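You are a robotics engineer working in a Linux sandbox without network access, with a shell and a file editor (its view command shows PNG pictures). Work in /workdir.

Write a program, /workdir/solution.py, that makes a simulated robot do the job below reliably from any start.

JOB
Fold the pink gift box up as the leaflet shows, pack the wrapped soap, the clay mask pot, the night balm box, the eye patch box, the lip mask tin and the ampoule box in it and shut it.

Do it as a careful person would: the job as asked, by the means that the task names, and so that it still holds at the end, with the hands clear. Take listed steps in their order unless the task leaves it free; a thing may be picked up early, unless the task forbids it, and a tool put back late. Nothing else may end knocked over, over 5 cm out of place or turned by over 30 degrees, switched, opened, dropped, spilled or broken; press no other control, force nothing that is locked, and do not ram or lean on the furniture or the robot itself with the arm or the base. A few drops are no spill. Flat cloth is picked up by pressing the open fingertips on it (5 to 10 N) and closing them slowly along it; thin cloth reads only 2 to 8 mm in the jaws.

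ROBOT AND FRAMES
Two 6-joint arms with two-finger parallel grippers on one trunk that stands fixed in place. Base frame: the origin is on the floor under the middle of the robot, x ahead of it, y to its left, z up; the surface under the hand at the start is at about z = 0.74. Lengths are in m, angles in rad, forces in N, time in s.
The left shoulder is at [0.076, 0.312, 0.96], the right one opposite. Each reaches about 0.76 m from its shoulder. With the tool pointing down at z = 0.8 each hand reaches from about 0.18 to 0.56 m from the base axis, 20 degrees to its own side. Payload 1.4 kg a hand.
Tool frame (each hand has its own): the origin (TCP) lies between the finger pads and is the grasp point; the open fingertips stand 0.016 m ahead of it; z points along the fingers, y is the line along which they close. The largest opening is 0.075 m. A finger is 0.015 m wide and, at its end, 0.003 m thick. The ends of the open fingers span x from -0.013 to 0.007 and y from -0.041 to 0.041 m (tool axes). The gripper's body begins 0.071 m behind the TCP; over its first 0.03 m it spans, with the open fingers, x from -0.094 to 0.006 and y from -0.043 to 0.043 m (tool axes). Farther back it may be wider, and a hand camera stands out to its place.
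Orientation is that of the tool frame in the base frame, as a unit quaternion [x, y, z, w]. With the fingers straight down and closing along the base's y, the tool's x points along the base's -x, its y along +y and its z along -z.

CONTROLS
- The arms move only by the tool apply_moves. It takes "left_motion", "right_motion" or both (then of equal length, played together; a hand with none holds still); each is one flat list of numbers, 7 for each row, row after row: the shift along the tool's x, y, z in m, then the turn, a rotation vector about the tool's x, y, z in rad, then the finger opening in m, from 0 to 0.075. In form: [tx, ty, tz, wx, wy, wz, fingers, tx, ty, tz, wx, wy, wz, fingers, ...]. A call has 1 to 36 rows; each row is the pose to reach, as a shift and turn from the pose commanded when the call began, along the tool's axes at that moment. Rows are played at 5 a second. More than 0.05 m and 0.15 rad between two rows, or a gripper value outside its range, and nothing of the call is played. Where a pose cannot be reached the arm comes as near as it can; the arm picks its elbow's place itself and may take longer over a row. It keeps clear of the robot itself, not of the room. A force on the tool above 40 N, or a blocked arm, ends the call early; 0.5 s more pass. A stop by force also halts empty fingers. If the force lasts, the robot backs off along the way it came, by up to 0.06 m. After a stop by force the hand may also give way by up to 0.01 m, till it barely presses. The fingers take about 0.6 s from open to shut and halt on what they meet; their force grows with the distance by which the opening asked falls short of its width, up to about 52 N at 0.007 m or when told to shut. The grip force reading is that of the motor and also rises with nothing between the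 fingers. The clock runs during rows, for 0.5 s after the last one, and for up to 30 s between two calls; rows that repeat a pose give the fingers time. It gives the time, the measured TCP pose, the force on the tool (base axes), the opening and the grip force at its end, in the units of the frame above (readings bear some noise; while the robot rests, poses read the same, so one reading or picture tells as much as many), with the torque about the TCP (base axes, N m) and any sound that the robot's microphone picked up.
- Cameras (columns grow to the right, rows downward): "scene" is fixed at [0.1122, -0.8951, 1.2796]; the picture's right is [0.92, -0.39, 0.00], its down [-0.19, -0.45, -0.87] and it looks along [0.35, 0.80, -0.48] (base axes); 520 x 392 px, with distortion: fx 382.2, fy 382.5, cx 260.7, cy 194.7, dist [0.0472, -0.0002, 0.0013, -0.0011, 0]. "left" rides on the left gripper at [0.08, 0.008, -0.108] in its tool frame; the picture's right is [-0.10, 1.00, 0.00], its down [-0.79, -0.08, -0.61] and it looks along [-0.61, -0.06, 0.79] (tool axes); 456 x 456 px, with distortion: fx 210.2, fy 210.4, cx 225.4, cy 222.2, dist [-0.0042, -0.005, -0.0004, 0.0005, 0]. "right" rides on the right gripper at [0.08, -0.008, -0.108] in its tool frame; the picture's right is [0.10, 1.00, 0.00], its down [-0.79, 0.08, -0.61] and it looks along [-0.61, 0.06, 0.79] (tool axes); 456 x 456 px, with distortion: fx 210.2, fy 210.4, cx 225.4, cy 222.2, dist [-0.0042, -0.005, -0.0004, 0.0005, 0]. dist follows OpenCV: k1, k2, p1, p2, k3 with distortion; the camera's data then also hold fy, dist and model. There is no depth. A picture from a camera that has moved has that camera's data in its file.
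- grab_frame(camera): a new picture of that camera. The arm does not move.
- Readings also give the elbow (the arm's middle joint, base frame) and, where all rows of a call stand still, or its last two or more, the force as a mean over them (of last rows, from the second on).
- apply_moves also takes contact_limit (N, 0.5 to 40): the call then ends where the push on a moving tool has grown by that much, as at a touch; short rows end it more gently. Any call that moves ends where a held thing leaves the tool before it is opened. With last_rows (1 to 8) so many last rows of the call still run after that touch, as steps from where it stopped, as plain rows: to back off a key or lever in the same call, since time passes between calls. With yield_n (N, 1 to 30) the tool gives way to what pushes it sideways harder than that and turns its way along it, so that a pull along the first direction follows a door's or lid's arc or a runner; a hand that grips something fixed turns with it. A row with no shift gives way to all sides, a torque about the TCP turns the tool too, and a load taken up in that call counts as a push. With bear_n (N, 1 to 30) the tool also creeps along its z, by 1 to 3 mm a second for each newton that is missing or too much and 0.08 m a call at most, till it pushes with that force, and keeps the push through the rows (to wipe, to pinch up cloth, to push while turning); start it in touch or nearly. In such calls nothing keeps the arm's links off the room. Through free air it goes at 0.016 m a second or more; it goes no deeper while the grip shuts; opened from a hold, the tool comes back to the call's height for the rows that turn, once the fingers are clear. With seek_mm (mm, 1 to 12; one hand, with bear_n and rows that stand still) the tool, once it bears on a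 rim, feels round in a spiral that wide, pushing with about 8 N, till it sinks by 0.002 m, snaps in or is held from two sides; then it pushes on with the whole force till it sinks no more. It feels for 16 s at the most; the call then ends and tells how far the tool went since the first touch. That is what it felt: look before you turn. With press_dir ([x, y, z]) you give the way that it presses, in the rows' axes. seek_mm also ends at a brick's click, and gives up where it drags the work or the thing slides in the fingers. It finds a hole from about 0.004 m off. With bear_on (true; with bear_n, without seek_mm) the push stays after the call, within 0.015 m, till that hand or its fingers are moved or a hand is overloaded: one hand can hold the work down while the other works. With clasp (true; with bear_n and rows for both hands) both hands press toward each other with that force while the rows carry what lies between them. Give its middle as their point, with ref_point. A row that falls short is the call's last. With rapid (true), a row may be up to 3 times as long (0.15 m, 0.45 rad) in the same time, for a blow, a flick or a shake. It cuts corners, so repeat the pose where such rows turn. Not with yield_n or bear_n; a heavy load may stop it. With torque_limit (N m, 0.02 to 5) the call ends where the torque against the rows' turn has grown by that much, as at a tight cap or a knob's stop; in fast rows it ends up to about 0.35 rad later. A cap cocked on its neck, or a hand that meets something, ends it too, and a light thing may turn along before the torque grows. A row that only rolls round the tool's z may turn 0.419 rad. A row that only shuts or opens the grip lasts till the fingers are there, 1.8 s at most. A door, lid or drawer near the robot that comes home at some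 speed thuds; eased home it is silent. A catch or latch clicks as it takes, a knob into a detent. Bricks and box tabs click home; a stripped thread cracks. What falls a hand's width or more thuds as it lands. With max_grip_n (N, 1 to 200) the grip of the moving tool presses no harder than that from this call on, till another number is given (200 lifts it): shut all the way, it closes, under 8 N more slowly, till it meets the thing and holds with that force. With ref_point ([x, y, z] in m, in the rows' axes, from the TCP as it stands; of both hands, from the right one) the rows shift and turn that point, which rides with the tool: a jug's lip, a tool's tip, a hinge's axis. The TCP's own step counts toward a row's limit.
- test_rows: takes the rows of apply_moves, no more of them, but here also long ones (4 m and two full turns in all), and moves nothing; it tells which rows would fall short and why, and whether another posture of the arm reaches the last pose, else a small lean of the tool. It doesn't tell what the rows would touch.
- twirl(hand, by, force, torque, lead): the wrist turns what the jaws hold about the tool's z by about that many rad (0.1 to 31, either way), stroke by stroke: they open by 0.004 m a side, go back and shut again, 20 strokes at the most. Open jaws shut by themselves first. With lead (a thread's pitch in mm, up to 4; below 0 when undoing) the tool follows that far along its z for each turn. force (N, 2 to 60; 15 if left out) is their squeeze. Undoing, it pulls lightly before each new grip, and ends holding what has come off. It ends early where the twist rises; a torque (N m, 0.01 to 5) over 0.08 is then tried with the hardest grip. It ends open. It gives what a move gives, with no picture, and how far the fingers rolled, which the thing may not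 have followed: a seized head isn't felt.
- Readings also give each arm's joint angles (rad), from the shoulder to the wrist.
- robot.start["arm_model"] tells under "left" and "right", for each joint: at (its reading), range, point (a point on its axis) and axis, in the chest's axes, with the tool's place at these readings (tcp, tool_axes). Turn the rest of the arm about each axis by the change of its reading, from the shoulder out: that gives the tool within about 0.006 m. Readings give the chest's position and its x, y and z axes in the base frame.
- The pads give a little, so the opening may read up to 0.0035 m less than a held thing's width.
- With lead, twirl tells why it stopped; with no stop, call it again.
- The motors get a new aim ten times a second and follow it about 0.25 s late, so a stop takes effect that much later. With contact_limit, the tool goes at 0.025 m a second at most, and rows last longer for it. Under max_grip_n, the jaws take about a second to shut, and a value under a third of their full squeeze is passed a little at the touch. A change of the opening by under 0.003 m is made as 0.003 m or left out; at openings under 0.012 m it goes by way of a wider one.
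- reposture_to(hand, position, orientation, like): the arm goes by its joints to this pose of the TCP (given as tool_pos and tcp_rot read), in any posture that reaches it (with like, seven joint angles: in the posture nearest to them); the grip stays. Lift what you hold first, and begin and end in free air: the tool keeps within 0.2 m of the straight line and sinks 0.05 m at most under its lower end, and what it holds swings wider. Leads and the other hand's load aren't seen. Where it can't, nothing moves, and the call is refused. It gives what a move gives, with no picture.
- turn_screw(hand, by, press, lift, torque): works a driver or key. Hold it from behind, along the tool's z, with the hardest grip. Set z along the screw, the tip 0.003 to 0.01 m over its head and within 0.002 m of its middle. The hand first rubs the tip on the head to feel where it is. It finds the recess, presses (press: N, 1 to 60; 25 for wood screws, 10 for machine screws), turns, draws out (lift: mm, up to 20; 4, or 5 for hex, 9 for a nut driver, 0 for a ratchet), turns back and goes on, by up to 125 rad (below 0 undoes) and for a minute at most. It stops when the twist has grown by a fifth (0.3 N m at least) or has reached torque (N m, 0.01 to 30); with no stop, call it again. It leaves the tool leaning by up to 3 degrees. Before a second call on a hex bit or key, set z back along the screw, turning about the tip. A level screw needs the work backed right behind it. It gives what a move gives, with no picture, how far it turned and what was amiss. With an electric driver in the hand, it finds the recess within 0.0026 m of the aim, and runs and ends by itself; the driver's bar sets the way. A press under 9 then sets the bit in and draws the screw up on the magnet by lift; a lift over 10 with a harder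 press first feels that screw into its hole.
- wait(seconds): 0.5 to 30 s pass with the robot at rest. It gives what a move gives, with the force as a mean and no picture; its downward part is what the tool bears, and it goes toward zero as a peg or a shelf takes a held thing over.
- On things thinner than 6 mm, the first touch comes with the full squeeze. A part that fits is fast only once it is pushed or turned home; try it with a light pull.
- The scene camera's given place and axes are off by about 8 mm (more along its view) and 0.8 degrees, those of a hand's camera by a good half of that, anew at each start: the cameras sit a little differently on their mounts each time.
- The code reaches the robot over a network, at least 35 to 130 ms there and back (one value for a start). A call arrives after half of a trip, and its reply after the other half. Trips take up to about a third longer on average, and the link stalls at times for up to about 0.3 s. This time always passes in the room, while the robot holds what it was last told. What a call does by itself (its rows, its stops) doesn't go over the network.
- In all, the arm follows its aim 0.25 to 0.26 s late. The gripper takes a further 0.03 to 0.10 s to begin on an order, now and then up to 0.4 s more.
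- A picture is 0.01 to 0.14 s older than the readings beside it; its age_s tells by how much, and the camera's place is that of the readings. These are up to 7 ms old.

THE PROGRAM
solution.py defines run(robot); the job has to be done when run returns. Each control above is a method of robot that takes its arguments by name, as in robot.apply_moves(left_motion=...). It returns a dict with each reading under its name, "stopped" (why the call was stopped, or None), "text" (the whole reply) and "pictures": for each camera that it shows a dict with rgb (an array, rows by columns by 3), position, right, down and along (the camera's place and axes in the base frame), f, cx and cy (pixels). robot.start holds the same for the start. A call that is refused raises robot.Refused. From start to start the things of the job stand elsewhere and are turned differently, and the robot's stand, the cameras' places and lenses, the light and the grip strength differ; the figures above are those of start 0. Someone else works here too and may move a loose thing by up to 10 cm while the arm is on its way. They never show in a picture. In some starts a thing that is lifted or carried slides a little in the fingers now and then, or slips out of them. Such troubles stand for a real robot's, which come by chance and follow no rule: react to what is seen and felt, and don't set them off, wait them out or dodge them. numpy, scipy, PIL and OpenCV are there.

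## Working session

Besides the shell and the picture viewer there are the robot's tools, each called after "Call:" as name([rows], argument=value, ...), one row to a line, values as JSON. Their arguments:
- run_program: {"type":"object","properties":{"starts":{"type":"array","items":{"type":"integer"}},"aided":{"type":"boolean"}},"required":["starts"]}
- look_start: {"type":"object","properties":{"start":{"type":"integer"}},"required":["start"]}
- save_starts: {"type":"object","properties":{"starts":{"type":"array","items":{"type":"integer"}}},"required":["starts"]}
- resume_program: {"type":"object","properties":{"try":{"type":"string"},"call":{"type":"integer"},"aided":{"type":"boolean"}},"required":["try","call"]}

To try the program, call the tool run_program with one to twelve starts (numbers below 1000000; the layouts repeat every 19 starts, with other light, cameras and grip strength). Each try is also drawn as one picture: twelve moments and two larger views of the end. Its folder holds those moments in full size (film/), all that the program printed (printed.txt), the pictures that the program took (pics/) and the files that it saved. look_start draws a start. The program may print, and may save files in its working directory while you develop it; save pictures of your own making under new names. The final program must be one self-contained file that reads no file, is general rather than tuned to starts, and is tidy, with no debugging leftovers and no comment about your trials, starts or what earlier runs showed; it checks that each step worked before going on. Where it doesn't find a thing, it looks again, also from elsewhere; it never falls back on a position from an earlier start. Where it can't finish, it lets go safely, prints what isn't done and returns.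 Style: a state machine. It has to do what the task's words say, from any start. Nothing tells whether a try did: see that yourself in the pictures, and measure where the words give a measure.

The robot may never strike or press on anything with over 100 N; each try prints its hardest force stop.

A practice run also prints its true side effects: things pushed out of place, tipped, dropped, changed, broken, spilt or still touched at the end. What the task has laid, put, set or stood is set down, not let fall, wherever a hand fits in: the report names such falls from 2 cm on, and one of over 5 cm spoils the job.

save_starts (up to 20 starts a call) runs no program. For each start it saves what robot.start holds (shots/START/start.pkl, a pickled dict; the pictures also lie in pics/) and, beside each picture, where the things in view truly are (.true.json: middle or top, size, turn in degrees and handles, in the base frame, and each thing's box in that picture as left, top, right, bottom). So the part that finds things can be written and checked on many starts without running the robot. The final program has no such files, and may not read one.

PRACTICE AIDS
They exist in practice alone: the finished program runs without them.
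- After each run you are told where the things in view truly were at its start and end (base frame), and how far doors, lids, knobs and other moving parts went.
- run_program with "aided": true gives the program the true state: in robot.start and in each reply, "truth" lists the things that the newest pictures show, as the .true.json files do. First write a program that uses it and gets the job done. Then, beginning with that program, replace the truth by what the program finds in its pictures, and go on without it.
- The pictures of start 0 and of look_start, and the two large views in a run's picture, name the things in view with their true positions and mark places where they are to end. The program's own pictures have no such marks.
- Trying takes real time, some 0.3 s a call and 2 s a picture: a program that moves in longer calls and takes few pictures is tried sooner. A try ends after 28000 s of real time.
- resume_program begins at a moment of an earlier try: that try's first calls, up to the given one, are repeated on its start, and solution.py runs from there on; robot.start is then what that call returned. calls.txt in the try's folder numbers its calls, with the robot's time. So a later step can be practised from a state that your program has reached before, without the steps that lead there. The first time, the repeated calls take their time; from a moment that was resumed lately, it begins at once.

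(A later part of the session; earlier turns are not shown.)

```bash
cd /workdir; cat dev/p8_wall.py
```

```text
# ---------------------------------------------------------------- the ears and the front wall

PITCHES = (0, 12, -12, 24, -24)


class Fork(Stroke):
    """The fingers straddle an ear from above, and the wrist rolls it round its crease."""
    LAST = 148

    def __init__(self, box, name, side, lean):
        wall = PANELS[name].parent
        self.first = math.degrees(box.folds[name])
        self.loose = Crease(box, name)
        self.held = Crease(box.folded({wall: math.radians(90 - lean)}), name)
        self.righting = -0.009 * (UP + Crease(box, wall).out)     # pulls the side upright
        self.side = side                # 1 with the camera towards the ear's tip
        self.expect(name, 0, 120)

    def pose(self, degrees, crease=None):
        crease = crease or self.held
        down = -self.held.axis * np.sign(self.held.axis[2])
        return tool_at(crease.at(0.035 + 0.008 * self.side, degrees),
                       axes(down, self.side * self.held.way(degrees)))

    def hover(self):
        return shifted(self.pose(self.first, self.loose), 0.07 * UP), 0.04

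    def poses(self):
        return [self.hover()[0], self.pose(self.first, self.loose), shifted(self.pose(85), 0.07 * UP),
                *map(self.pose, np.linspace(self.first, self.LAST, 4)[1:])]

    def play(self, arm):
        arm.move(self.pose(self.first, self.loose), step=0.02, hold=1)
        arm.settle(0.003)
        arm.move((self.pose(self.first), 0.012), step=0.004)
        arm.move(*map(self.pose, np.linspace(self.first, self.LAST, 18)), width=0.004, hold=6)
        arm.move(*map(self.pose, np.linspace(self.LAST, 85, 8)[1:]))
        arm.move(width=0, max_grip_n=5)
        arm.move(shifted(arm.goal, self.righting), step=0.004, hold=1)
        arm.move(width=0.025, max_grip_n=200)
        arm.move(shifted(arm.goal, 0.07 * UP))


def fork_ear(rig, name):
    return perform(rig, lambda box, *kind: Fork(box, name, *kind),
                   {(side, lean): 0.2 * lean for side in (1, -1) for lean in (5, 12)}, rig.holds())


class Squeeze(Stroke):
    """One finger backs a side from outside, and the other one lays its ear flat against it."""
    RADIUS = 0.034                      # of the place where the inner finger pushes

    def __init__(self, box, name, side, pitch):
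        self.crease = Crease(box.folded({PANELS[name].parent: math.pi / 2}), name)
        self.first = math.degrees(box.folds[name]) - 20
        self.axes = axes(-UP, -side * self.crease.out) @ turn([0, 1, 0], math.radians(pitch))
        top = np.array([0.007 if side > 0 else -0.021, 0.0, TIP[2] - 0.019])
        self.lead = -self.axes @ (top - TIP) @ self.crease.out     # of the edge that meets the ear
        self.expect(name, 50, 115)

    def pose(self, angle, outer=0.002):
        out, inner, _ = self.RADIUS * heading(angle)
        point = (self.crease.point + (out + self.lead * min(1, (180 - angle) / 45)) * self.crease.out
                 + (inner - outer) / 2 * self.crease.up + 0.005 * UP)
        return tool_at(point, self.axes), max(inner + outer, 0.0)

    def hover(self):
        T, width = self.pose(self.first, 0.014)
        return shifted(T, 0.075 * UP), width

    def path(self):
        return [self.pose(a, np.interp(a, [90, 120, 180], [0.01, 0.002, 0.0]))
                for a in np.linspace(self.first, 180, 14)]

    def poses(self):
        return [T for T, _ in [self.hover(), self.pose(self.first, 0.014)] + self.path()[::-6]]

    def play(self, arm):
        arm.move(self.pose(self.first, 0.014), step=0.025, hold=1)
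        arm.settle(0.003)
        arm.move(*self.path(), hold=5, max_grip_n=12)
        T, width = self.pose(65, 0.012)
        arm.move(*self.path()[:3:-1], (T, width), shifted(T, 0.075 * UP), max_grip_n=200)


def squeeze_ear(rig, name):
    return perform(rig, lambda box, *kind: Squeeze(box, name, *kind),
                   {(side, pitch): 0.1 * abs(pitch) + 3 * (side < 0) for side in (1, -1)
                    for pitch in (0, 15, -15, 28, -28)}, rig.holds())


def back_pins(rig):
    return rig.holds([("floor", -0.055)])


def scoop_inner(rig):
    return perform(rig, lambda box, *kind: Scoop(box, "inner", *kind), kinds_of((15, 7), PITCHES),
                   back_pins(rig))


def strip(wall, bend, radius):
    """A place on the inner wall, as (outward, up) from the front wall's crease, for an angle of
    the front wall and of the inner wall against it."""
    return (0.056 * heading(wall) + radius * heading(wall + bend))[:2]


class Lift(Stroke):
    """The fingers pinch the standing inner wall and draw the front wall up by it."""
    watched, outcomes = (0.0, 0.08), [choices(6.0, front=(0, 60), inner=(45, 100))]

    def __init__(self, box, side, lean, pitch):
        self.crease = Crease(box, "front", side * (0.012 + 0.0005 * pitch))
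        self.side, self.lean, self.pitch = side, lean, pitch
        self.wall = raised(box, "front")
        self.slant = min(self.wall + raised(box, "inner"), 90 + lean)

    def pose(self, wall, slant):
        out, up = strip(wall, slant - wall, 0.036)
        return tool_at(self.crease.point + out * self.crease.out + up * UP,
                       self.crease.grip(slant, self.side, self.pitch))

    def hover(self):
        return shifted(self.pose(self.wall, self.slant), 0.06 * UP), 0.04

    def path(self):
        return list(map(self.pose, np.linspace(self.wall, 66, 10),
                        np.linspace(self.slant, 90 + self.lean, 10)))

    def retreat(self):
        end = self.pose(38, 90 + self.lean)
        return [end, shifted(end, -0.045 * end[:3, 2])]

    def poses(self):
        return [self.hover()[0], *self.path()[::3], self.retreat()[1]]

    def play(self, arm):
        arm.move(self.path()[0], step=0.02, hold=1)
        arm.settle(0.003)
        arm.move(width=0, hold=2, max_grip_n=20)
        arm.move(*self.path(), hold=4)
        low, away = self.retreat()
        arm.move(low, step=0.012)
        arm.move(width=0.04, hold=1, max_grip_n=200)
        arm.move(away)


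def lift_front(rig):
    return perform(rig, Lift, kinds_of((25, 15, 6), PITCHES), back_pins(rig))


def latched(rig):
    """Whether both of the inner wall's tabs were heard to click home."""
    return rig.heard.count("click") > 1


class Tuck(Stroke):
    """The open hand leans over the front wall. The outer finger raises the wall and backs it,
    while the inner one folds the inner wall down over the ears. Then the hand holds the double
    wall together, and the other one presses its ridge down till the tabs click into the floor."""
    LEAN = 45
    watched = (0.0, 0.05)
    outcomes = [[folds | {"top": 0.25} for folds in choices(7.0, front=(20, 90), inner=(50, 110))]
                + [dict.fromkeys(("front", "inner", "top"), math.pi / 2)]]

    def __init__(self, box, side, pitch, aside, hold_pitch):
        self.crease = Crease(box, "front", side * (0.012 + 0.0005 * pitch))
        self.side, self.pitch, self.first = side, pitch, raised(box, "front")
        crease = Crease(box, "front", aside)
        self.holding = tool_at(crease.point - 0.0024 * crease.out + 0.024 * UP,
                               crease.grip(90, side, hold_pitch))

    def pose(self, outer, lean, width):
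        """With the outer fingertip at a place, as (outward, up) from the crease."""
        point = self.crease.point + outer[0] * self.crease.out + outer[1] * UP
        return tool_at(point, self.crease.grip(90 - lean, self.side, self.pitch),
                       [0.0015, -self.side * width / 2, TIP[2]]), width

    def hover(self, height=0.09):
        out, up = strip(self.first, 0, 0)
        return self.pose((out + 0.016, max(up - 0.018, 0.011) + height), self.LEAN, OPEN)

    def raising(self):
        return [self.pose(0.043 * heading(self.first + t * (90 - self.first)) + [0.005 * (1 - t), 0, 0],
                          self.LEAN + 7 * t, OPEN) for t in np.linspace(0, 1, 7)]

    def poised(self, off):
        """With the front wall upright, and the inner fingertip over the inner wall."""
        return self.pose((off, 0.043), self.LEAN + 7, 0.046)

    def tucking(self, bend, off):
        inner = strip(90, bend, 0.032)
        outer = np.array([0.0, np.interp(bend, [60, 90, 120, 150], [0.043, 0.036, 0.03, 0.024])])
        lean = math.degrees(math.atan2(inner[1] - outer[1], 1e-6 + outer[0] - inner[0]))
        return self.pose(outer + [off, 0], np.clip(lean, 0, self.LEAN),
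                         float(np.linalg.norm(inner - outer)))

    def poses(self):
        return [T for T, _ in (self.hover(), self.hover(0), self.raising()[-1], self.tucking(110, 0),
                               self.tucking(165, 0))] + [shifted(self.holding, 0.06 * UP), self.holding]

    def fold(self, arm, off):
        """Close on the two walls, and give way again if the inner one sticks."""
        arm.move(self.poised(off), step=0.004, hold=1, max_grip_n=200)
        arm.settle(0.002)
        arm.move(self.tucking(80, off), step=0.005, hold=1)
        arm.settle(0.002)
        for bend in (100, 115, 130, 145, 160, 180):
            arm.move(self.tucking(bend, off), step=0.005, hold=1, max_grip_n=20)
            if arm.get("gripper_width") > arm.width + 0.009:
                arm.move(self.tucking(110, off), self.tucking(80, off), step=0.008, max_grip_n=200)
                return False
        return True

    def latch(self, arm, press):
        rig, other = arm.rig, arm.other
        arm.move(self.holding, width=0.014, step=0.015, hold=1, max_grip_n=200)
        arm.settle(0.002)
        arm.move(width=0, hold=2, max_grip_n=10)
        other.lift_off()
        rig.join(other, rig.place @ press.poses[1], press.width)
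        for aside in (0.0, 0.005, -0.005):
            T = shifted(rig.place @ press.poses[0], aside * self.crease.out)
            with contextlib.suppress(Halt):
                other.bear(T, carry(T, TIP), 30.0)
                arm.move(width=0.012, hold=2, max_grip_n=200)
            arm.move(width=0, hold=2, max_grip_n=10)
            other.lift_off()
            if latched(rig):
                break

    def play(self, arm, press):
        arm.rig.heard = ""
        arm.move(self.hover(0), step=0.02, hold=1)
        arm.settle(0.002)
        arm.move(*self.raising(), hold=1)
        if any(self.fold(arm, off) for off in (0.001, 0.0, -0.002, 0.003)):
            arm.move(width=0, hold=2, max_grip_n=40)
            self.latch(arm, press)
            arm.move(width=0.04, hold=2, max_grip_n=200)
            arm.move(shifted(arm.goal, 0.06 * UP))
        else:
            arm.move(self.poised(0), *self.raising()[::-1], self.hover(0), self.hover())


def ridge_presses(rig):
    """The ways to press on the front wall's ridge, with the fingertips staggered across it."""
    found = []
    for u, across, half, pitch in itertools.product(
            (-0.075, -0.05, 0.05, 0.075), (20, 35, 50, -20, -35, -50), (90, 270), (0, 15, -15)):
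        T = tool_at([u, 0.071, TABLE + 0.056], upright(half + across, pitch))
        found += [Way(arm, [T, shifted(T, 0.045 * UP)], 0.1 * abs(pitch), beside=slice(-1, None),
                      width=0.008 / abs(heading(across)[1]) - PAD) for arm in rig.arms.values()]
    return found


def tuck_front(rig):
    return perform(rig, Tuck, {(side, pitch, aside, held): 0.1 * abs(pitch) + 0.03 * abs(held)
                               for side in (1, -1) for pitch in PITCHES for aside in (0.06, -0.06)
                               for held in (0, 25 * side * np.sign(-aside))},
                   back_pins(rig), ridge_presses(rig))


# ---------------------------------------------------------------- the lid

WINGS = ("far wing", "near wing")
WING_CORNER = np.array([0.1235, -0.2405, 0.0])      # where a hand takes a wing, in the flat blank


class Hoist(Stroke):
    """The fingers pinch a wing, which turns between them, and raise the lid and the back wall."""
    watched, outcomes = (0.0, -0.08), [choices(5.0, back=(0, 70), lid=(-10, 20))]

    def __init__(self, box, wing, pitch, last):
        box = box.folded({wing: box.folds[wing] + 0.15})        # held inwards, it stays folded
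        self.box, self.wing, sign = box, wing, PANELS[wing].out[0]
        self.first, self.last = raised(box, "back"), last
        self.spot = WING_CORNER * [sign, 1, 1]
        self.axes = (box.frame()[:3, :3] @ turn([0, 1, 0], sign * (math.pi / 2 - box.folds[wing]))
                     @ upright(-90, pitch))

    def pose(self, back, lift=0.0):
        T = self.box.folded({"back": math.radians(back)}).frames()[self.wing]
        return tool_at(carry(T, self.spot) + lift * UP, self.axes, [0.001, 0.0, 0.009])

    def hover(self):
        return self.pose(self.first, 0.07), 0.04

    def poses(self):
        return [self.hover()[0], self.pose(self.first), self.pose(40, 0.055), self.pose(self.last)]

    def play(self, arm):
        arm.move(self.pose(self.first, 0.03), hold=1)
        arm.settle()
        arm.move(self.pose(self.first), step=0.015, hold=1)
        arm.move(width=0, hold=2, max_grip_n=4)
        arm.move(*[self.pose(a, 0.005) for a in np.linspace(self.first, self.last, 18)], hold=3)
        arm.move(*[self.pose(a, 0.005) for a in np.linspace(self.last, 40, 9)])
        arm.move(width=0.016, hold=1, max_grip_n=200)
        arm.move(shifted(arm.goal, -0.05 * self.axes[:, 2]))


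def hoist_back(rig):
    return perform(rig, Hoist, {(wing, pitch, last): 0.1 * abs(pitch) + 0.25 * (82 - last)
                                for wing in WINGS for pitch in (0, 12, -12, 22)
                                for last in (82, 72, 62)},
                   rig.holds([("floor", 0.02), ("floor", 0.04)], [{"back": math.radians(78)}]),
                   arms=[rig.right])


class Tap(Stroke):
    """The shut fingers push a wing inwards, so that it passes inside the side."""

    def __init__(self, box, name, aside, pitch):
        sign = PANELS[name].out[0]
        self.spot = carry(box.frames()[name], WING_CORNER * [sign, 1, 1])
        self.inward = -sign * box.frame()[:3, 0]
        self.axes = box.frame()[:3, :3] @ upright(90 + 90 * sign + aside, pitch)
        self.expect(name, 80, 105)

    def poses(self):
        return [tool_at(self.spot + depth * self.inward + height * UP, self.axes)
                for depth, height in ((-0.025, 0.075), (-0.025, 0.0), (0.016, 0.0))]

    def hover(self):
        return self.poses()[0], 0.0

    def play(self, arm):
        over, beside, within = self.poses()
        arm.move(beside, step=0.02, hold=1)
        arm.settle(0.003)
        arm.move(within, beside, step=0.006)
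        arm.move(over)


def tap_wing(rig, name):
    return perform(rig, lambda box, *kind: Tap(box, name, *kind),
                   {(aside, pitch): 0.02 * abs(aside) + 0.1 * abs(pitch)
                    for aside in (0, 45, -45, 90, -90) for pitch in (0, 15, -15, -30)
                    if not touches(Tap(rig.model, name, aside, pitch).poses(), 0.0,
                                   rig.model.rims(name, "lid"), 0.003)}, arms=[rig.right])


class Nudge:
    """The shut fingers lean over the front wall. They back the box, and then push the flap in."""

    def __init__(self, box, side, pitch):
        self.crease, self.side, self.pitch = Crease(box, "front"), side, pitch

    def at(self, v, z, slant=60):
        return tool_at(self.crease.point + (v - 0.0745) * self.crease.out + z * UP,
                       self.crease.grip(slant, self.side, self.pitch), [0.0015, self.side * PAD, TIP[2]])

    def on(self, gape, fold, clear=0.0):
        """For the angle by which the lid is still open, and that of the flap."""
        v, z, _ = (0.142 * heading(gape) + 0.029 * heading(gape - fold)
                   + clear * heading(gape - fold + 90) + [-0.0765, 0.052, 0.0])
        return self.at(v, z)

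    def poses(self):
        return [self.at(0.078, 0.032, 46), self.at(0.115, 0.04, 46), self.at(0.125, 0.14),
                self.on(30, 45, 0.045), self.at(0.054, 0.068)]


class Shut(Stroke):
    """The shut fingers get behind the lid's end and stand it up. Then they go down to its hinge and
    astride it: one backs the back wall, and the other lowers the lid while the other hand pushes
    the flap in."""
    LEAN, GAPE = 38, 30
    watched = (0.0, -0.03)
    outcomes = [choices(5.0, back=(0, 90), lid=(0, 95)), choices(5.0, flap=(10, 95))]

    def __init__(self, box, side, pitch):
        self.crease, self.side, self.pitch = Crease(box, "back"), side, pitch
        back, lid = raised(box, "back"), raised(box, "lid")
        self.stay = 30.0 * (back + lid > 70)
        self.stages = [(min(back + 0.87 * (slant - back - lid), 90), slant,
                        np.interp(slant, [60, 100], [0.012, 0.025]))
                       for slant in np.arange(back + lid, 108, 4) if back + lid < 90]
        back, slant, _ = self.stages[-1] if self.stages else (back, back + lid, None)
        lid, depth = slant - back, np.interp(back, [70, 88], [0.118, 0.097])
        self.stages += [(angle, angle + lid, depth) for angle in np.linspace(back, 90, 6)]
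        self.stages += [(90, slant, 0.097) for slant in np.linspace(90 + lid, 178 - self.GAPE, 6)]

    def held(self, point, width):
        """With the front fingertip at a point."""
        return tool_at(point, self.crease.grip(90 - self.LEAN, self.side, self.pitch),
                       [0.0015, self.side * width / 2, TIP[2]]), width

    def behind(self, back, slant, depth, clear=0.0):
        """For the angles of the back wall and of the lid over the table, that far from its end."""
        edge, along = self.crease.at(0.052, back), max(slant, 90 - self.LEAN)
        point = (edge + 0.142 * self.crease.way(slant) - depth * self.crease.way(along)
                 + (PAD + clear) * self.crease.way(along - 90))
        return self.held(point, np.clip(1.6 * (point[2] - TABLE - 0.015), 0, OPEN) * (depth > 0.05))

    def astride(self, gape, width=0.058):
        """For the angle by which the lid is still open."""
        return self.held(self.crease.point - 0.047 * self.crease.out
                         + (0.0528 + 0.047 * math.tan(math.radians(gape))) * UP, width)

    def hover(self):
        T, width = self.behind(*self.stages[0], 0.022)
        return shifted(T, -0.07 * T[:3, 2]), width

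    def poses(self):
        rows = [self.hover(), self.behind(*self.stages[0], 0.022),
                *(self.behind(*stage) for stage in self.stages[:-11:3]),
                *(self.astride(gape) for gape in (55, self.GAPE, -10))]
        return [T for T, _ in rows]

    def play(self, arm, aid):
        rig, other = arm.rig, arm.other
        backing, low, high, over, _ = Nudge(rig.box, *aid.kind).poses()
        rig.join(other, high, 0.0)
        other.move(low, shifted(backing, -0.012 * self.crease.out), step=0.02, hold=1)
        other.settle(0.002)
        other.move(backing, step=0.006)
        arm.move(self.behind(*self.stages[0], 0.022), step=0.025, hold=1)
        arm.settle(0.003)
        arm.move(*[self.behind(*stage) for stage in self.stages], step=0.015)
        arm.move(self.astride(self.GAPE), step=0.005, hold=1)
        if arm.get("force")[2] > 8:
            self.give_up(arm)
        other.move(low, high, over, step=0.025, hold=1)
        rig.estimate.assume("back", math.radians(89), 0.03)
        rig.estimate.assume("lid", math.radians(90 - self.GAPE), 0.1)
        lag = 0.0                       # by how much the lid stands higher than is asked for
        for _ in range(3):
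            rig.estimate.loosen(0.05, "flap")
            with contextlib.suppress(Trouble):
                rig.glance(other, [choices(2.0, lid=(42, 78))])
            gape = 180 - raised(rig.box, "back") - raised(rig.box, "lid")
            before, self.crease = self.crease, Crease(rig.box, "back")
            if abs(gape - self.GAPE) < 3.5 and np.linalg.norm(self.crease.point - before.point) < 0.005:
                break
            if abs(gape - self.GAPE) > 14:
                self.give_up(arm)
            lag = np.clip(lag + 0.7 * (gape - self.GAPE), -9, 9)
            arm.move(self.astride(self.GAPE - lag), step=0.005, hold=1)
            gape = self.GAPE + 0.3 * (gape - self.GAPE)
        self.close(arm, Nudge(rig.box, *aid.kind), gape, lag)

    def give_up(self, arm):
        arm.move(self.astride(55, 0.07), self.astride(65, 0.07), step=0.015)
        raise Trouble("the lid doesn't come down")

    def close(self, arm, nudge, gape, lag):
        other, fold = arm.other, raised(arm.rig.box, "flap")
        more = 0.002 * np.clip(arm.rig.tries["Shut", "back", "lid"] - 2, 0, 2)     # after tries that failed
        other.move(nudge.on(gape, fold, 0.02), hold=1)
        other.settle()
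        other.move(*[nudge.on(gape, angle) for angle in np.linspace(fold + 7, 110, 5)],
                   step=0.008, hold=1)
        other.settle()
        for gape, v, z in ((24, 0.053, 0.079), (18, 0.054, 0.068), (13, 0.058, 0.06)):
            arm.move(self.astride(gape - lag))
            other.move(nudge.at(v - more, z), step=0.008, hold=1)
            other.settle(0.002)
        arm.move(self.astride(6 - lag), hold=1)
        other.move(nudge.at(0.09, 0.075), nudge.at(0.12, 0.1), step=0.015)
        free = arm.get("force")[2]
        for gape in range(0, -21, -5):
            arm.move(self.astride(gape - lag), step=0.004, hold=1)
            if arm.get("force")[2] > max(free, 3) + 6:
                break
        arm.move(self.astride(0, 0.07), self.astride(55, 0.07), step=0.015)


def shut_lid(rig):
    kinds = {(side, pitch): 0.1 * abs(pitch) for side in (1, -1) for pitch in (0, -15, -28)}
    nudges = [Way(rig.left, Nudge(rig.model, side, pitch).poses(), 0.1 * abs(pitch),
                  kind=(side, pitch), beside=slice(-2, None))
              for side in (1, -1) for pitch in (0, 15, -15, 28, -28)]
    return perform(rig, Shut, kinds, aids=nudges, arms=[rig.right])
```

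```bash
cd /workdir; cat dev/p5_arm.py; cat dev/p4_know.py
```

```text
# ---------------------------------------------------------------- the arms

STIFFNESS = np.array([180.0, 330.0, 160.0, 20.0, 10.0, 10.0])      # of the joints, N m per rad
FLEX = 0.00012                          # m per N that the links give, unseen by the motors
ELBOW_RANGE = (0.6, 2.78)
AT_REST = np.diag(np.repeat([0.002, 0.01], 3) ** 2)     # covariance of a free hand about its command
SLAB = 0.21                             # low down, the hands keep ahead of the robot's base plate
BULK = np.array([[0.08, 0.0, -0.108], [-0.04, 0.05, -0.085], [-0.04, -0.05, -0.085],
                 [-0.09, 0.0, -0.085], [-0.04, 0.0, -0.17]])        # camera, palm and wrist
RADII = np.array([50, 50, 54, 40, 40, 50, 35, 45, 22, 22, 40, 40, 35]) / 1000   # of an arm's balls
LIMBS = ([0, 2], [2, 5], [5, 6, 7], [6, 7, 12], [6, 10, 11])        # the balls that hang together
AROUND = np.array([unit(way) for way in itertools.product((-1, 0, 1), repeat=3) if any(way)])


def arms_apart(first, second):
    """The least gap between one arm's balls at some poses and the other's at some others.
    Axes of the second before that of its poses are kept."""
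    between = cdist(second.reshape(-1, 3), first.reshape(-1, 3)) - np.tile(RADII, len(first))
    return (between.min(1).reshape(second.shape[:-1]) - RADII).min((-2, -1))


def touches(poses, width, points, margin):
    """Whether a hand at any of some poses comes that near to any of some points."""
    poses = np.reshape(poses, (-1, 4, 4))
    x, y, z = np.moveaxis((points - poses[:, None, :3, 3]) @ poses[:, :3, :3], -1, 0)
    back, aside = TIP[2] - z, np.abs(y) - width / 2
    finger = ((back > -margin) & (x < 0.007 + margin) & (x > -0.004 - 0.9 * back - 1.3 * margin)
              & (x > -0.06 - margin) & (aside > -margin)
              & (aside < np.interp(back, [0, 0.03, 0.066], [0.003, 0.006, 0.021]) + margin))
    palm = ((np.abs(back - 0.11) < 0.03 + margin) & (np.abs(x + 0.04) < 0.055 + margin)
            & (np.abs(y) < 0.052 + margin))
    camera = np.hypot(np.hypot(x - np.clip(x, 0, 0.08), y), back - 0.124) < 0.035 + margin
    wrist = (back > 0.11) & (np.hypot(x + 0.035, y) < 0.042 + margin)
    return bool((finger | palm | camera | wrist).any())


def lever(point):
    """Takes a twist about the origin to the same twist about a point."""
    return np.block([[np.eye(3), np.cross(point, np.eye(3))], [np.zeros((3, 3)), np.eye(3)]])


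def rows_through(stops, step, turn_step):
    """Poses with finger openings, in short steps from the first of some stops through the rest."""
    rows = []
    for (before, opening), (after, width) in itertools.pairwise(stops):
        count = max(1, math.ceil(max(np.array(apart(before, after)) / [step, turn_step])))
        rows += [(blend(before, after, t), opening + t * (width - opening))
                 for t in np.arange(1, count + 1) / count]
    return rows


class Trouble(Exception):
    """A step can't be done as it was planned."""


class Halt(Trouble):
    """The robot didn't play a move to its end."""


class Slip(Halt):
    """What the fingers held has left them."""


class Arm:
    """Moves one hand along true tool poses."""

    def __init__(self, rig, hand):
        self.rig, self.hand = rig, hand
        self.kin = Kinematics(rig.robot.start, hand)
        self.aim = self.kin.home            # commanded pose, as the motors see it
        self.drift = np.zeros((6, 6))       # covariance of the robot's own command about the aim
        self.width = OPEN                   # commanded opening
        self.goal = self.kin.home           # true pose that was last asked for
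        self.trim = np.zeros(3)             # makes up for the joints' friction and sag
        self.mounts = []                    # fits of how the camera sits on the hand
        self.laden = False                  # whether it carries one of the goods

    def get(self, name):
        return self.rig.reading[f"{self.hand}_{name}"]

    def joints(self):
        return np.array(self.get("joint angles"))[Kinematics.JOINTS]

    def read_pose(self):
        return pose(Rotation.from_quat(self.get("tcp_rot")).as_matrix(), self.get("tool_pos"))

    def error(self, q):
        """Twist from the pose that the motors tell to the true one."""
        return self.rig.estimate.arm_error(self.hand, self.kin.jacobian(q))

    def tool(self):
        T = self.read_pose()
        return twisted(T, self.error(self.joints()), T[:3, 3])

    def view(self, picture):
        """A picture of this hand's camera, placed as well as the fingers in it tell."""
        tool, width = self.read_pose(), self.get("gripper_width")
        if len(self.mounts) < 16:
            self.mounts.append(fit_mount(picture, tool, width))
        best = sorted(self.mounts, key=lambda fit: -fit[1])[:len(self.mounts) // 2 + 1]
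        view = View(picture, self.hand)
        seat = inverse(tool) @ view.pose
        view.pose = view.given = tool @ twisted(seat, np.median([twist for twist, _ in best], 0),
                                                seat[:3, 3])
        view.pivot, view.gain = tool[:3, 3], Estimate.arm_gain(self.kin.jacobian(self.joints()))
        hide_fingers(view, tool, width)
        view.hide(carry(tool, [[0.007, y, z] for y in (-0.2, 0.2) for z in (-0.055, -0.13)]), 4)
        return view

    def hide(self, view):
        """Leave the arm out of a picture from elsewhere."""
        hide_fingers(view, self.tool(), self.get("gripper_width"))
        hulls = self.kin.balls(self.tool())[:, None] + 0.9 * RADII[:, None, None] * AROUND
        for limb in LIMBS:
            view.hide(hulls[limb].reshape(-1, 3), 1)

    def reaches(self, poses, spare=0.0):
        """Whether the arm can take a pose, or each of an array of them, with room to spare."""
        poses, error = np.asarray(poses), self.rig.estimate.mean[ERRORS[self.hand]]
        q = self.kin.solve(poses - pose(p=error[6:]) + np.eye(4)) - error[:6]
        low, high = self.kin.range.T
        bulk = poses[..., :3, :3] @ BULK.T + poses[..., :3, 3:]
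        clear = (bulk[..., 0, :] > SLAB + spare) | (bulk[..., 2, :] > TABLE + 0.17)
        if self.rig.room:
            clear &= self.rig.room.spares(bulk.swapaxes(-1, -2))
        return ((np.minimum(q - low, high - q).min(-1) > 0.08 + 5 * spare) & clear.all(-1)
                & (q[..., 2] > ELBOW_RANGE[0] + 16 * spare) & (q[..., 2] < ELBOW_RANGE[1] - 6 * spare)
                & (bulk[..., 2, :].min(-1) > TABLE + 0.035) & (poses[..., 0, 3] > SLAB - 0.03))

    def effort(self, poses):
        """How far the joints have to go to each pose."""
        return np.abs((self.kin.solve(poses) - self.joints()) * [2, 2, 2, 1, 1, 0.5]).sum(-1)

    def pressing(self, T, point, force):
        """The pose to ask for so that the tool stands at T while a force acts on it at a point."""
        q = self.kin.solve(T)
        give = self.kin.jacobian(q).T @ np.r_[force, np.cross(point - T[:3, 3], force)] / STIFFNESS
        return self.kin.forward(q - give) @ inverse(self.kin.forward(q)) @ T

    def touch(self, T, force=7.0):
        """Come down to about a pose, till the fingers stand on what is there."""
        self.move(shifted(T, 0.011 * UP), step=0.022, hold=1)
        self.settle()
        free = self.get("force")[2]
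        for depth in np.arange(-0.001, 0.012, 0.002):
            self.move(shifted(T, -depth * UP), step=0.006)
            if self.get("force")[2] - free > force:
                break

    def feel(self, point, height):
        """A point of the hand stands on something that high: learn from it how the arm is off."""
        T, gain = self.tool(), Estimate.arm_gain(self.kin.jacobian(self.joints()))
        point = carry(T, point)
        miss = height - point[2] - FLEX * (self.get("force")[2] - 2)
        if abs(miss) < 0.008:
            slopes = gain[2] + np.cross(point - T[:3, 3], UP) @ gain[3:]
            self.rig.estimate.learn(self.hand, slopes, miss, 0.001)
            self.goal = self.tool() @ inverse(T) @ self.goal

    def bear(self, T, point, force):
        """Come down to about a pose, and press with that force on a point under the fingers."""
        self.touch(T, 5.0)
        sunk = (self.tool()[2, 3] - T[2, 3]) * UP
        self.move(self.pressing(shifted(T, sunk), point + sunk, force * UP), step=0.005, hold=1)
        for _ in range(3):
            if self.keep(None, force):
                break
            self.move(hold=1)

    def keep(self, T, force):
        """While pressing down, trim the aim towards that force and towards the place of a pose.
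        It tells whether the force was right already."""
        softness = (self.kin.jacobian(self.joints())[2] ** 2 / STIFFNESS).sum() + FLEX
        missing = force + 2 - self.get("force")[2]          # the joints' friction reads as 2 N
        self.trim = self.trim - UP * np.clip(0.4 * missing * softness, -0.003, 0.003)
        if T is not None:
            miss = (T[:3, 3] - self.tool()[:3, 3]) * [1, 1, 0]
            self.trim = self.trim + np.clip(0.7 * miss, -0.008, 0.008)
        return abs(missing) < 4.5

    def move(self, *path, width=None, step=0.04, turn_step=0.13, hold=0, **options):
        """Go through poses, each given alone or with a finger opening."""
        self.width = self.width if width is None else width
        stops = [(self.aim, self.width)]
        for item in path or [self.goal]:
            self.goal, self.width = item if isinstance(item, tuple) else (item, self.width)
            stops.append((self.motor_pose(self.goal), self.width))
        rows = rows_through(stops, step, turn_step) + stops[-1:] * hold
        while rows:
            rows = self.play(rows[:36], options) + rows[36:]

    def motor_pose(self, T):
        return twisted(T, np.r_[self.trim, 0, 0, 0] - self.error(self.kin.solve(T)), T[:3, 3])

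    def motion(self, rows):
        back, flat = inverse(self.aim), []
        for T, width in rows:
            D = back @ T
            flat += [*D[:3, 3], *rot_log(D[:3, :3]), min(max(width, 0.0), OPEN)]
        return {self.hand + "_motion": [float(x) for x in flat]}

    def play(self, rows, options):
        """It gives the rows that are still to be played. The robot also stops where a panel gives
        way under the fingers, and that is no reason to give up."""
        self.rig.call("apply_moves", **self.motion(rows), **options)
        self.aim, other = rows[-1][0], self.other
        stopped = self.rig.reading["stopped"] or ""
        if "left the tool" in stopped and not self.laden:
            self.restart()
            other.restart()
            other.move()
            rest = rows[int(re.search(r"\d+", stopped)[0]) - 1:] or rows[-1:]
            return rows_through([(self.aim, rest[0][1]), rest[0]], 0.02, 0.13) + rest[1:]
        if stopped or "out of reach" in self.rig.reading["text"]:
            for arm in (self, other) if stopped else [self]:
                arm.resume()
            kind = Slip if "left the tool" in stopped else Halt
            raise kind(f"the {self.hand} hand was stopped: {stopped or 'out of reach'}")
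        return []

    def restart(self):
        """After a stop the robot's command is roughly where the hand has got to."""
        self.aim = self.read_pose()
        spread = lever(-self.aim[:3, 3])
        self.drift = 30 * spread @ AT_REST @ spread.T

    def resume(self):
        """Go on from where the hand has stopped."""
        self.restart()
        self.goal, self.trim = self.tool(), np.zeros(3)

    def align(self):
        """At rest in free air, the hand shows where the robot's command is."""
        here, H = self.read_pose(), lever(self.aim[:3, 3])
        miss = np.r_[(here - self.aim)[:3, 3], rot_log(here[:3, :3] @ self.aim[:3, :3].T)]
        weight = np.linalg.inv(H @ self.drift @ H.T + AT_REST)
        if miss @ weight @ miss > 40:
            return self.restart()
        gain = self.drift @ H.T @ weight
        self.aim = twisted(self.aim, H @ gain @ miss, self.aim[:3, 3])
        self.drift = self.drift - gain @ H @ self.drift

    def settle(self, within=0.0015):
        """In free air, take out what the tool is off its goal."""
        for _ in range(2):
            miss = self.goal[:3, 3] - self.tool()[:3, 3]
            if np.linalg.norm(miss) > 0.02:
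                goal = self.goal
                self.resume()
                self.move(goal, hold=1)
            elif np.linalg.norm(miss) > within:
                self.trim = self.trim + 0.8 * miss
                self.move(hold=1)

    def route(self, T, since=None):
        """The way to a pose by the joints, no lower than its lower end where that can be."""
        since = self.goal if since is None else since
        start, end = self.kin.solve([since, T])
        lowest, path = min(since[2, 3], T[2, 3]), []
        for t in np.linspace(0, 1, int(np.abs(end - start).max() / 0.11) + 2)[1:]:
            between = self.kin.forward(start + t * (end - start))
            raised = shifted(between, UP * max(0.0, lowest - between[2, 3]))
            path.append(raised if self.reaches(raised) else between)
        return path

    def travel(self, T, width=None):
        self.trim = np.zeros(3)
        self.move(*self.route(T), width=width, step=0.048, turn_step=0.145, hold=1)
        for _ in range(2):
            if apart(self.tool(), T)[0] > 0.015:
                self.move(hold=3)
        self.align()

    @property
    def berth(self):
        """Where the hand waits, over its own base."""
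        side = np.sign(self.kin.base[1])
        return tool_at([0.26, 0.38 * side, TABLE + 0.2], axes(-UP, [-1.0, 0.0, 0.0]))

    def lift_off(self):
        """Stop pressing down, without dragging what is under the fingers."""
        here = self.tool()
        self.trim = np.zeros(3)
        self.move(shifted(here, 0.003 * UP), shifted(here, 0.015 * UP), step=0.008)

    def lifted(self, T, height):
        """A pose straight over another, or over it and in where the arm is too short, with the tip
        at least that high."""
        way = max(TABLE + height - carry(T, TIP)[2], 0.0) * UP
        inward = unit((self.kin.base - T[:3, 3]) * [1, 1, 0])
        poses = [shifted(T, way + k * inward) for k in np.arange(0, 0.1, 0.01)]
        good = self.reaches(poses)
        return poses[int(np.argmax(good))] if way.any() and good.any() else T

    def rise(self, height):
        T = self.lifted(self.goal, height)
        if T is not self.goal:
            self.move(T)

    @property
    def other(self):
        return self.rig.right if self is self.rig.left else self.rig.left

    def gap(self, poses):
        """How near the arm comes to the other one at some poses."""
        return arms_apart(self.kin.balls(poses), self.other.kin.balls([self.other.goal]))

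    def free_to(self, T):
        """Whether the hand can rise and go to a pose without coming near the other arm."""
        over = self.lifted(self.goal, 0.1)
        return self.gap([over] + self.route(T, over)) > min(0.012, self.gap([self.goal]) - 0.002)

    def back_out(self):
        """Take a short step that the robot allows: up, back along the fingers, and away from the
        other arm."""
        low = carry(self.goal, TIP)[2] < TABLE + 0.1
        wanted = unit(1.5 * UP - self.goal[:3, 2] if low else (self.berth - self.goal)[:3, 3] + 0.01 * UP)
        ways = np.vstack([wanted, AROUND[AROUND[:, 2] > -0.1 * (not low) - 0.01]])
        poses = np.array([shifted(self.goal, 0.035 * way) for way in ways])
        merit = ways @ wanted + self.reaches(poses) + [40 * min(self.gap([T]), 0.02) for T in poses]
        for T in poses[np.argsort(-merit)]:
            rows = self.motion([(self.motor_pose(T), self.width)])
            if "fall short" not in self.rig.call("test_rows", **rows)["text"]:
                return self.move(T, step=0.02)


# ---------------------------------------------------------------- what is known

SLOT = {name: k for k, name in enumerate(["x", "y", "yaw"] + CREASES)}
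OWN = len(SLOT)
ERRORS = {"left": slice(OWN, OWN + 9), "right": slice(OWN + 9, OWN + 18),
          "scene": slice(OWN + 18, OWN + 24)}
VIEW_DOUBT = np.repeat([0.0012, 0.005], 3)      # what is left of a camera's error in each picture


def choices(step=4.0, **ranges):
    """All the ways that creases may stand, from ranges in degrees."""
    found = [{}]
    for name, (low, high) in ranges.items():
        angles = np.radians(np.linspace(low, high, int((high - low) / step) + 2))
        found = [folds | {name.replace("_", " "): angle} for folds in found for angle in angles]
    return found


class Estimate:
    """The box's place and creases, each arm's errors (offsets of its joints and its base) and
    the error of the scene camera's pose, with their covariance."""

    def __init__(self):
        arm = np.diag(np.r_[np.radians([0.5, 0.4, 0.4, 3.0, 1.8, 1.8]), 0.004, 0.004, 0.004])
        arm[6, 3] = 0.25 * arm[3, 3]        # the wrist's offset is made up for at the base
        self.mean = np.zeros(OWN + 24)
        self.cov = block_diag(np.eye(3), 1e-5 * np.eye(OWN - 3), arm @ arm.T, arm @ arm.T,
                              np.diag(np.repeat([0.008, 0.014], 3) ** 2))

    @staticmethod
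    def box_of(state):
        return Box(*state[:3], dict(zip(CREASES, state[3:OWN])))

    @property
    def box(self):
        return self.box_of(self.mean)

    def angle(self, crease):
        return math.degrees(self.mean[SLOT[crease]])

    def doubt(self, name):
        return math.sqrt(self.cov[SLOT[name], SLOT[name]])

    def assume(self, name, value, doubt):
        k = SLOT[name]
        self.cov[k], self.cov[:, k] = 0, 0
        self.mean[k], self.cov[k, k] = value, doubt ** 2

    def loosen(self, doubt, *names):
        for name in names:
            self.cov[SLOT[name], SLOT[name]] += doubt ** 2

    def disturb(self, doubt):
        """The box may have moved by about that much."""
        self.loosen(doubt, "x", "y")
        self.loosen(5 * doubt, "yaw")

    def place(self, box, doubt):
        for name, value, scale in (("x", box.x, 1), ("y", box.y, 1), ("yaw", box.yaw, 5)):
            self.assume(name, value, scale * doubt)

    @staticmethod
    def arm_gain(J):
        """How an arm's errors move its tool."""
        return np.c_[J, np.eye(6)[:, :3]]

    def arm_error(self, hand, J):
        return self.arm_gain(J) @ self.mean[ERRORS[hand]]

    def learn(self, hand, slopes, miss, doubt):
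        """Take in one measure that depends on an arm's errors."""
        row = np.zeros(len(self.mean))
        row[ERRORS[hand]] = slopes
        spread = self.cov @ row
        gain = spread / (row @ spread + doubt ** 2)
        self.mean, self.cov = self.mean + gain * miss, self.cov - np.outer(gain, spread)

    def search(self, views, box, reach, groups=()):
        """Slide and turn the box, and try the creases' choices, till it covers the pink best."""
        def cover(box):
            return sum(view.cover(box) for view in views)
        for step in np.geomspace(max(reach / 2, 0.004), 0.002, 4):
            for group in groups if step > 0.003 else ():
                box = max((box.folded(folds) for folds in group), key=cover)
            best = cover(box)
            for _ in range(8):
                moves = [box.moved(box.x + dx, box.y + dy, box.yaw + 6 * da) for dx, dy, da
                         in step * np.vstack([np.eye(3), -np.eye(3)])]
                moves += [box.turned(side * 6 * step, [0, v, 0])
                          for side in (1, -1) for v in (0.12, -0.15)]
                scores = [cover(moved) for moved in moves]
                if max(scores) <= best:
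                    break
                box, best = moves[int(np.argmax(scores))], max(scores)
        return box

    def refine(self, views, state, reaches, without=()):
        """Fit everything to the edges in the pictures, from a first guess. It gives the state
        with each view's own error, and its information."""
        size = len(self.mean)
        prior = block_diag(np.linalg.inv(self.cov), *[np.diag(VIEW_DOUBT ** -2.0)] * len(views))
        centre = np.r_[self.mean, np.zeros(6 * len(views))]
        state = np.r_[state, centre[len(state):]]
        left_out = sum((CARRIES[name] for name in without), np.zeros(len(PANELS), int)) > 0
        gains = [np.zeros((6, len(state))) for _ in views]
        for k, (view, gain) in enumerate(zip(views, gains)):
            gain[:, ERRORS[view.camera]] = view.gain
            gain[:, size + 6 * k:size + 6 * k + 6] = np.eye(6)
        for reach in reaches:
            box, rows, misses, weights = self.box_of(state), [], [], []
            for view, gain in zip(views, gains):
                view.correct(gain @ state)
                seen = Edges(view, box)
                miss, sure = seen.match(reach)
                own, camera = seen.slopes(box, CREASES)
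                row = camera @ gain
                row[:, :OWN] = own
                rows.append(row)
                misses.append(miss)
                weights.append(0.5 * sure * ~left_out[seen.owner] * (~seen.line | (reach < 9)))
            step, information, _ = robust_step(
                np.vstack(rows), np.concatenate(misses), np.concatenate(weights),
                prior, state - centre, reach)
            state = state + step
        for view, gain in zip(views, gains):
            view.correct(gain @ state)
        return state, information

    def update(self, views, groups=(), least=0.52):
        """Take in new pictures; each group lists the ways that some creases may stand now. It tells
        whether they show at least a share of the box's edges, and only then keeps what they show."""
        for view in views:
            view.correct(view.gain @ self.mean[ERRORS[view.camera]])
        box = self.search(views, self.box, 2 * self.doubt("x"), groups)
        loose = [name for group in groups for name in group[0]]
        for name in loose:
            self.assume(name, box.folds[name], 0.15)
        unsure = any(np.diag(self.cov)[ERRORS[view.camera]][3] > 4e-4 for view in views)
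        state = self.refine(views, np.r_[box.x, box.y, box.yaw, self.mean[3:]],
                            (24, 17, 12, 8, 5) if unsure else (10, 7, 5), loose)[0]
        for group in groups:
            box = self.box_of(state)
            boxes = sorted((box.folded(folds) for folds in group),
                           key=lambda box: -sum(view.cover(box) for view in views))[:40]
            box = max(boxes, key=lambda box: sum(
                Edges(view, box).evidence() + view.cover(box) / 12 for view in views))
            for name in group[0]:
                state[SLOT[name]] = self.mean[SLOT[name]] = box.folds[name]
        state, information = self.refine(views, state, (5, 4, 3, 3))
        shown = np.concatenate([Edges(view, self.box_of(state)).shown() for view in views])
        self.agreement = shown.sum() / (len(shown) + 10)
        if self.agreement < least:
            return False
        size = len(self.mean)
        self.mean, self.cov = state[:size], np.linalg.inv(information)[:size, :size]
        return True

    def update_widely(self, views, groups, least):
        """As update; where the pictures agree only so-so, it also tries that the box has moved
        farther than was expected."""
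        wide = copy.deepcopy(self)
        seen = self.update(views, groups, least)
        if self.agreement < 0.67:
            wide.disturb(0.02)
            if wide.update(views, groups, least) and wide.agreement > self.agreement + 0.03:
                self.mean, self.cov, self.agreement, seen = wide.mean, wide.cov, wide.agreement, True
        return seen

    def find(self, view):
        """Look for the box anywhere on the table, in the scene picture."""
        view.correct(self.mean[ERRORS["scene"]])
        x, y = np.meshgrid(np.arange(0.1, 0.85, 0.005), np.arange(-0.8, 0.5, 0.005))
        pink = view.read(view.pink, view.project(np.stack([x, y, np.full(x.shape, TABLE)], -1)))
        blob = largest(cv2.erode((pink > 0.2).astype(np.uint8), np.ones((3, 3))))
        if not blob.any():
            return False
        middle = self.box.moved(0, 0, 0).corners().mean(0)
        boxes = []
        for yaw in np.radians(np.arange(-180, 180, 15)):
            off = turn(UP, yaw) @ middle
            boxes.append(self.box.moved(x[blob].mean() - off[0], y[blob].mean() - off[1], yaw))
        boxes = sorted(boxes, key=view.cover)[-8:]
        self.place(max((self.search([view], box, 0.05) for box in boxes), key=view.cover), 0.02)
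        return True
```

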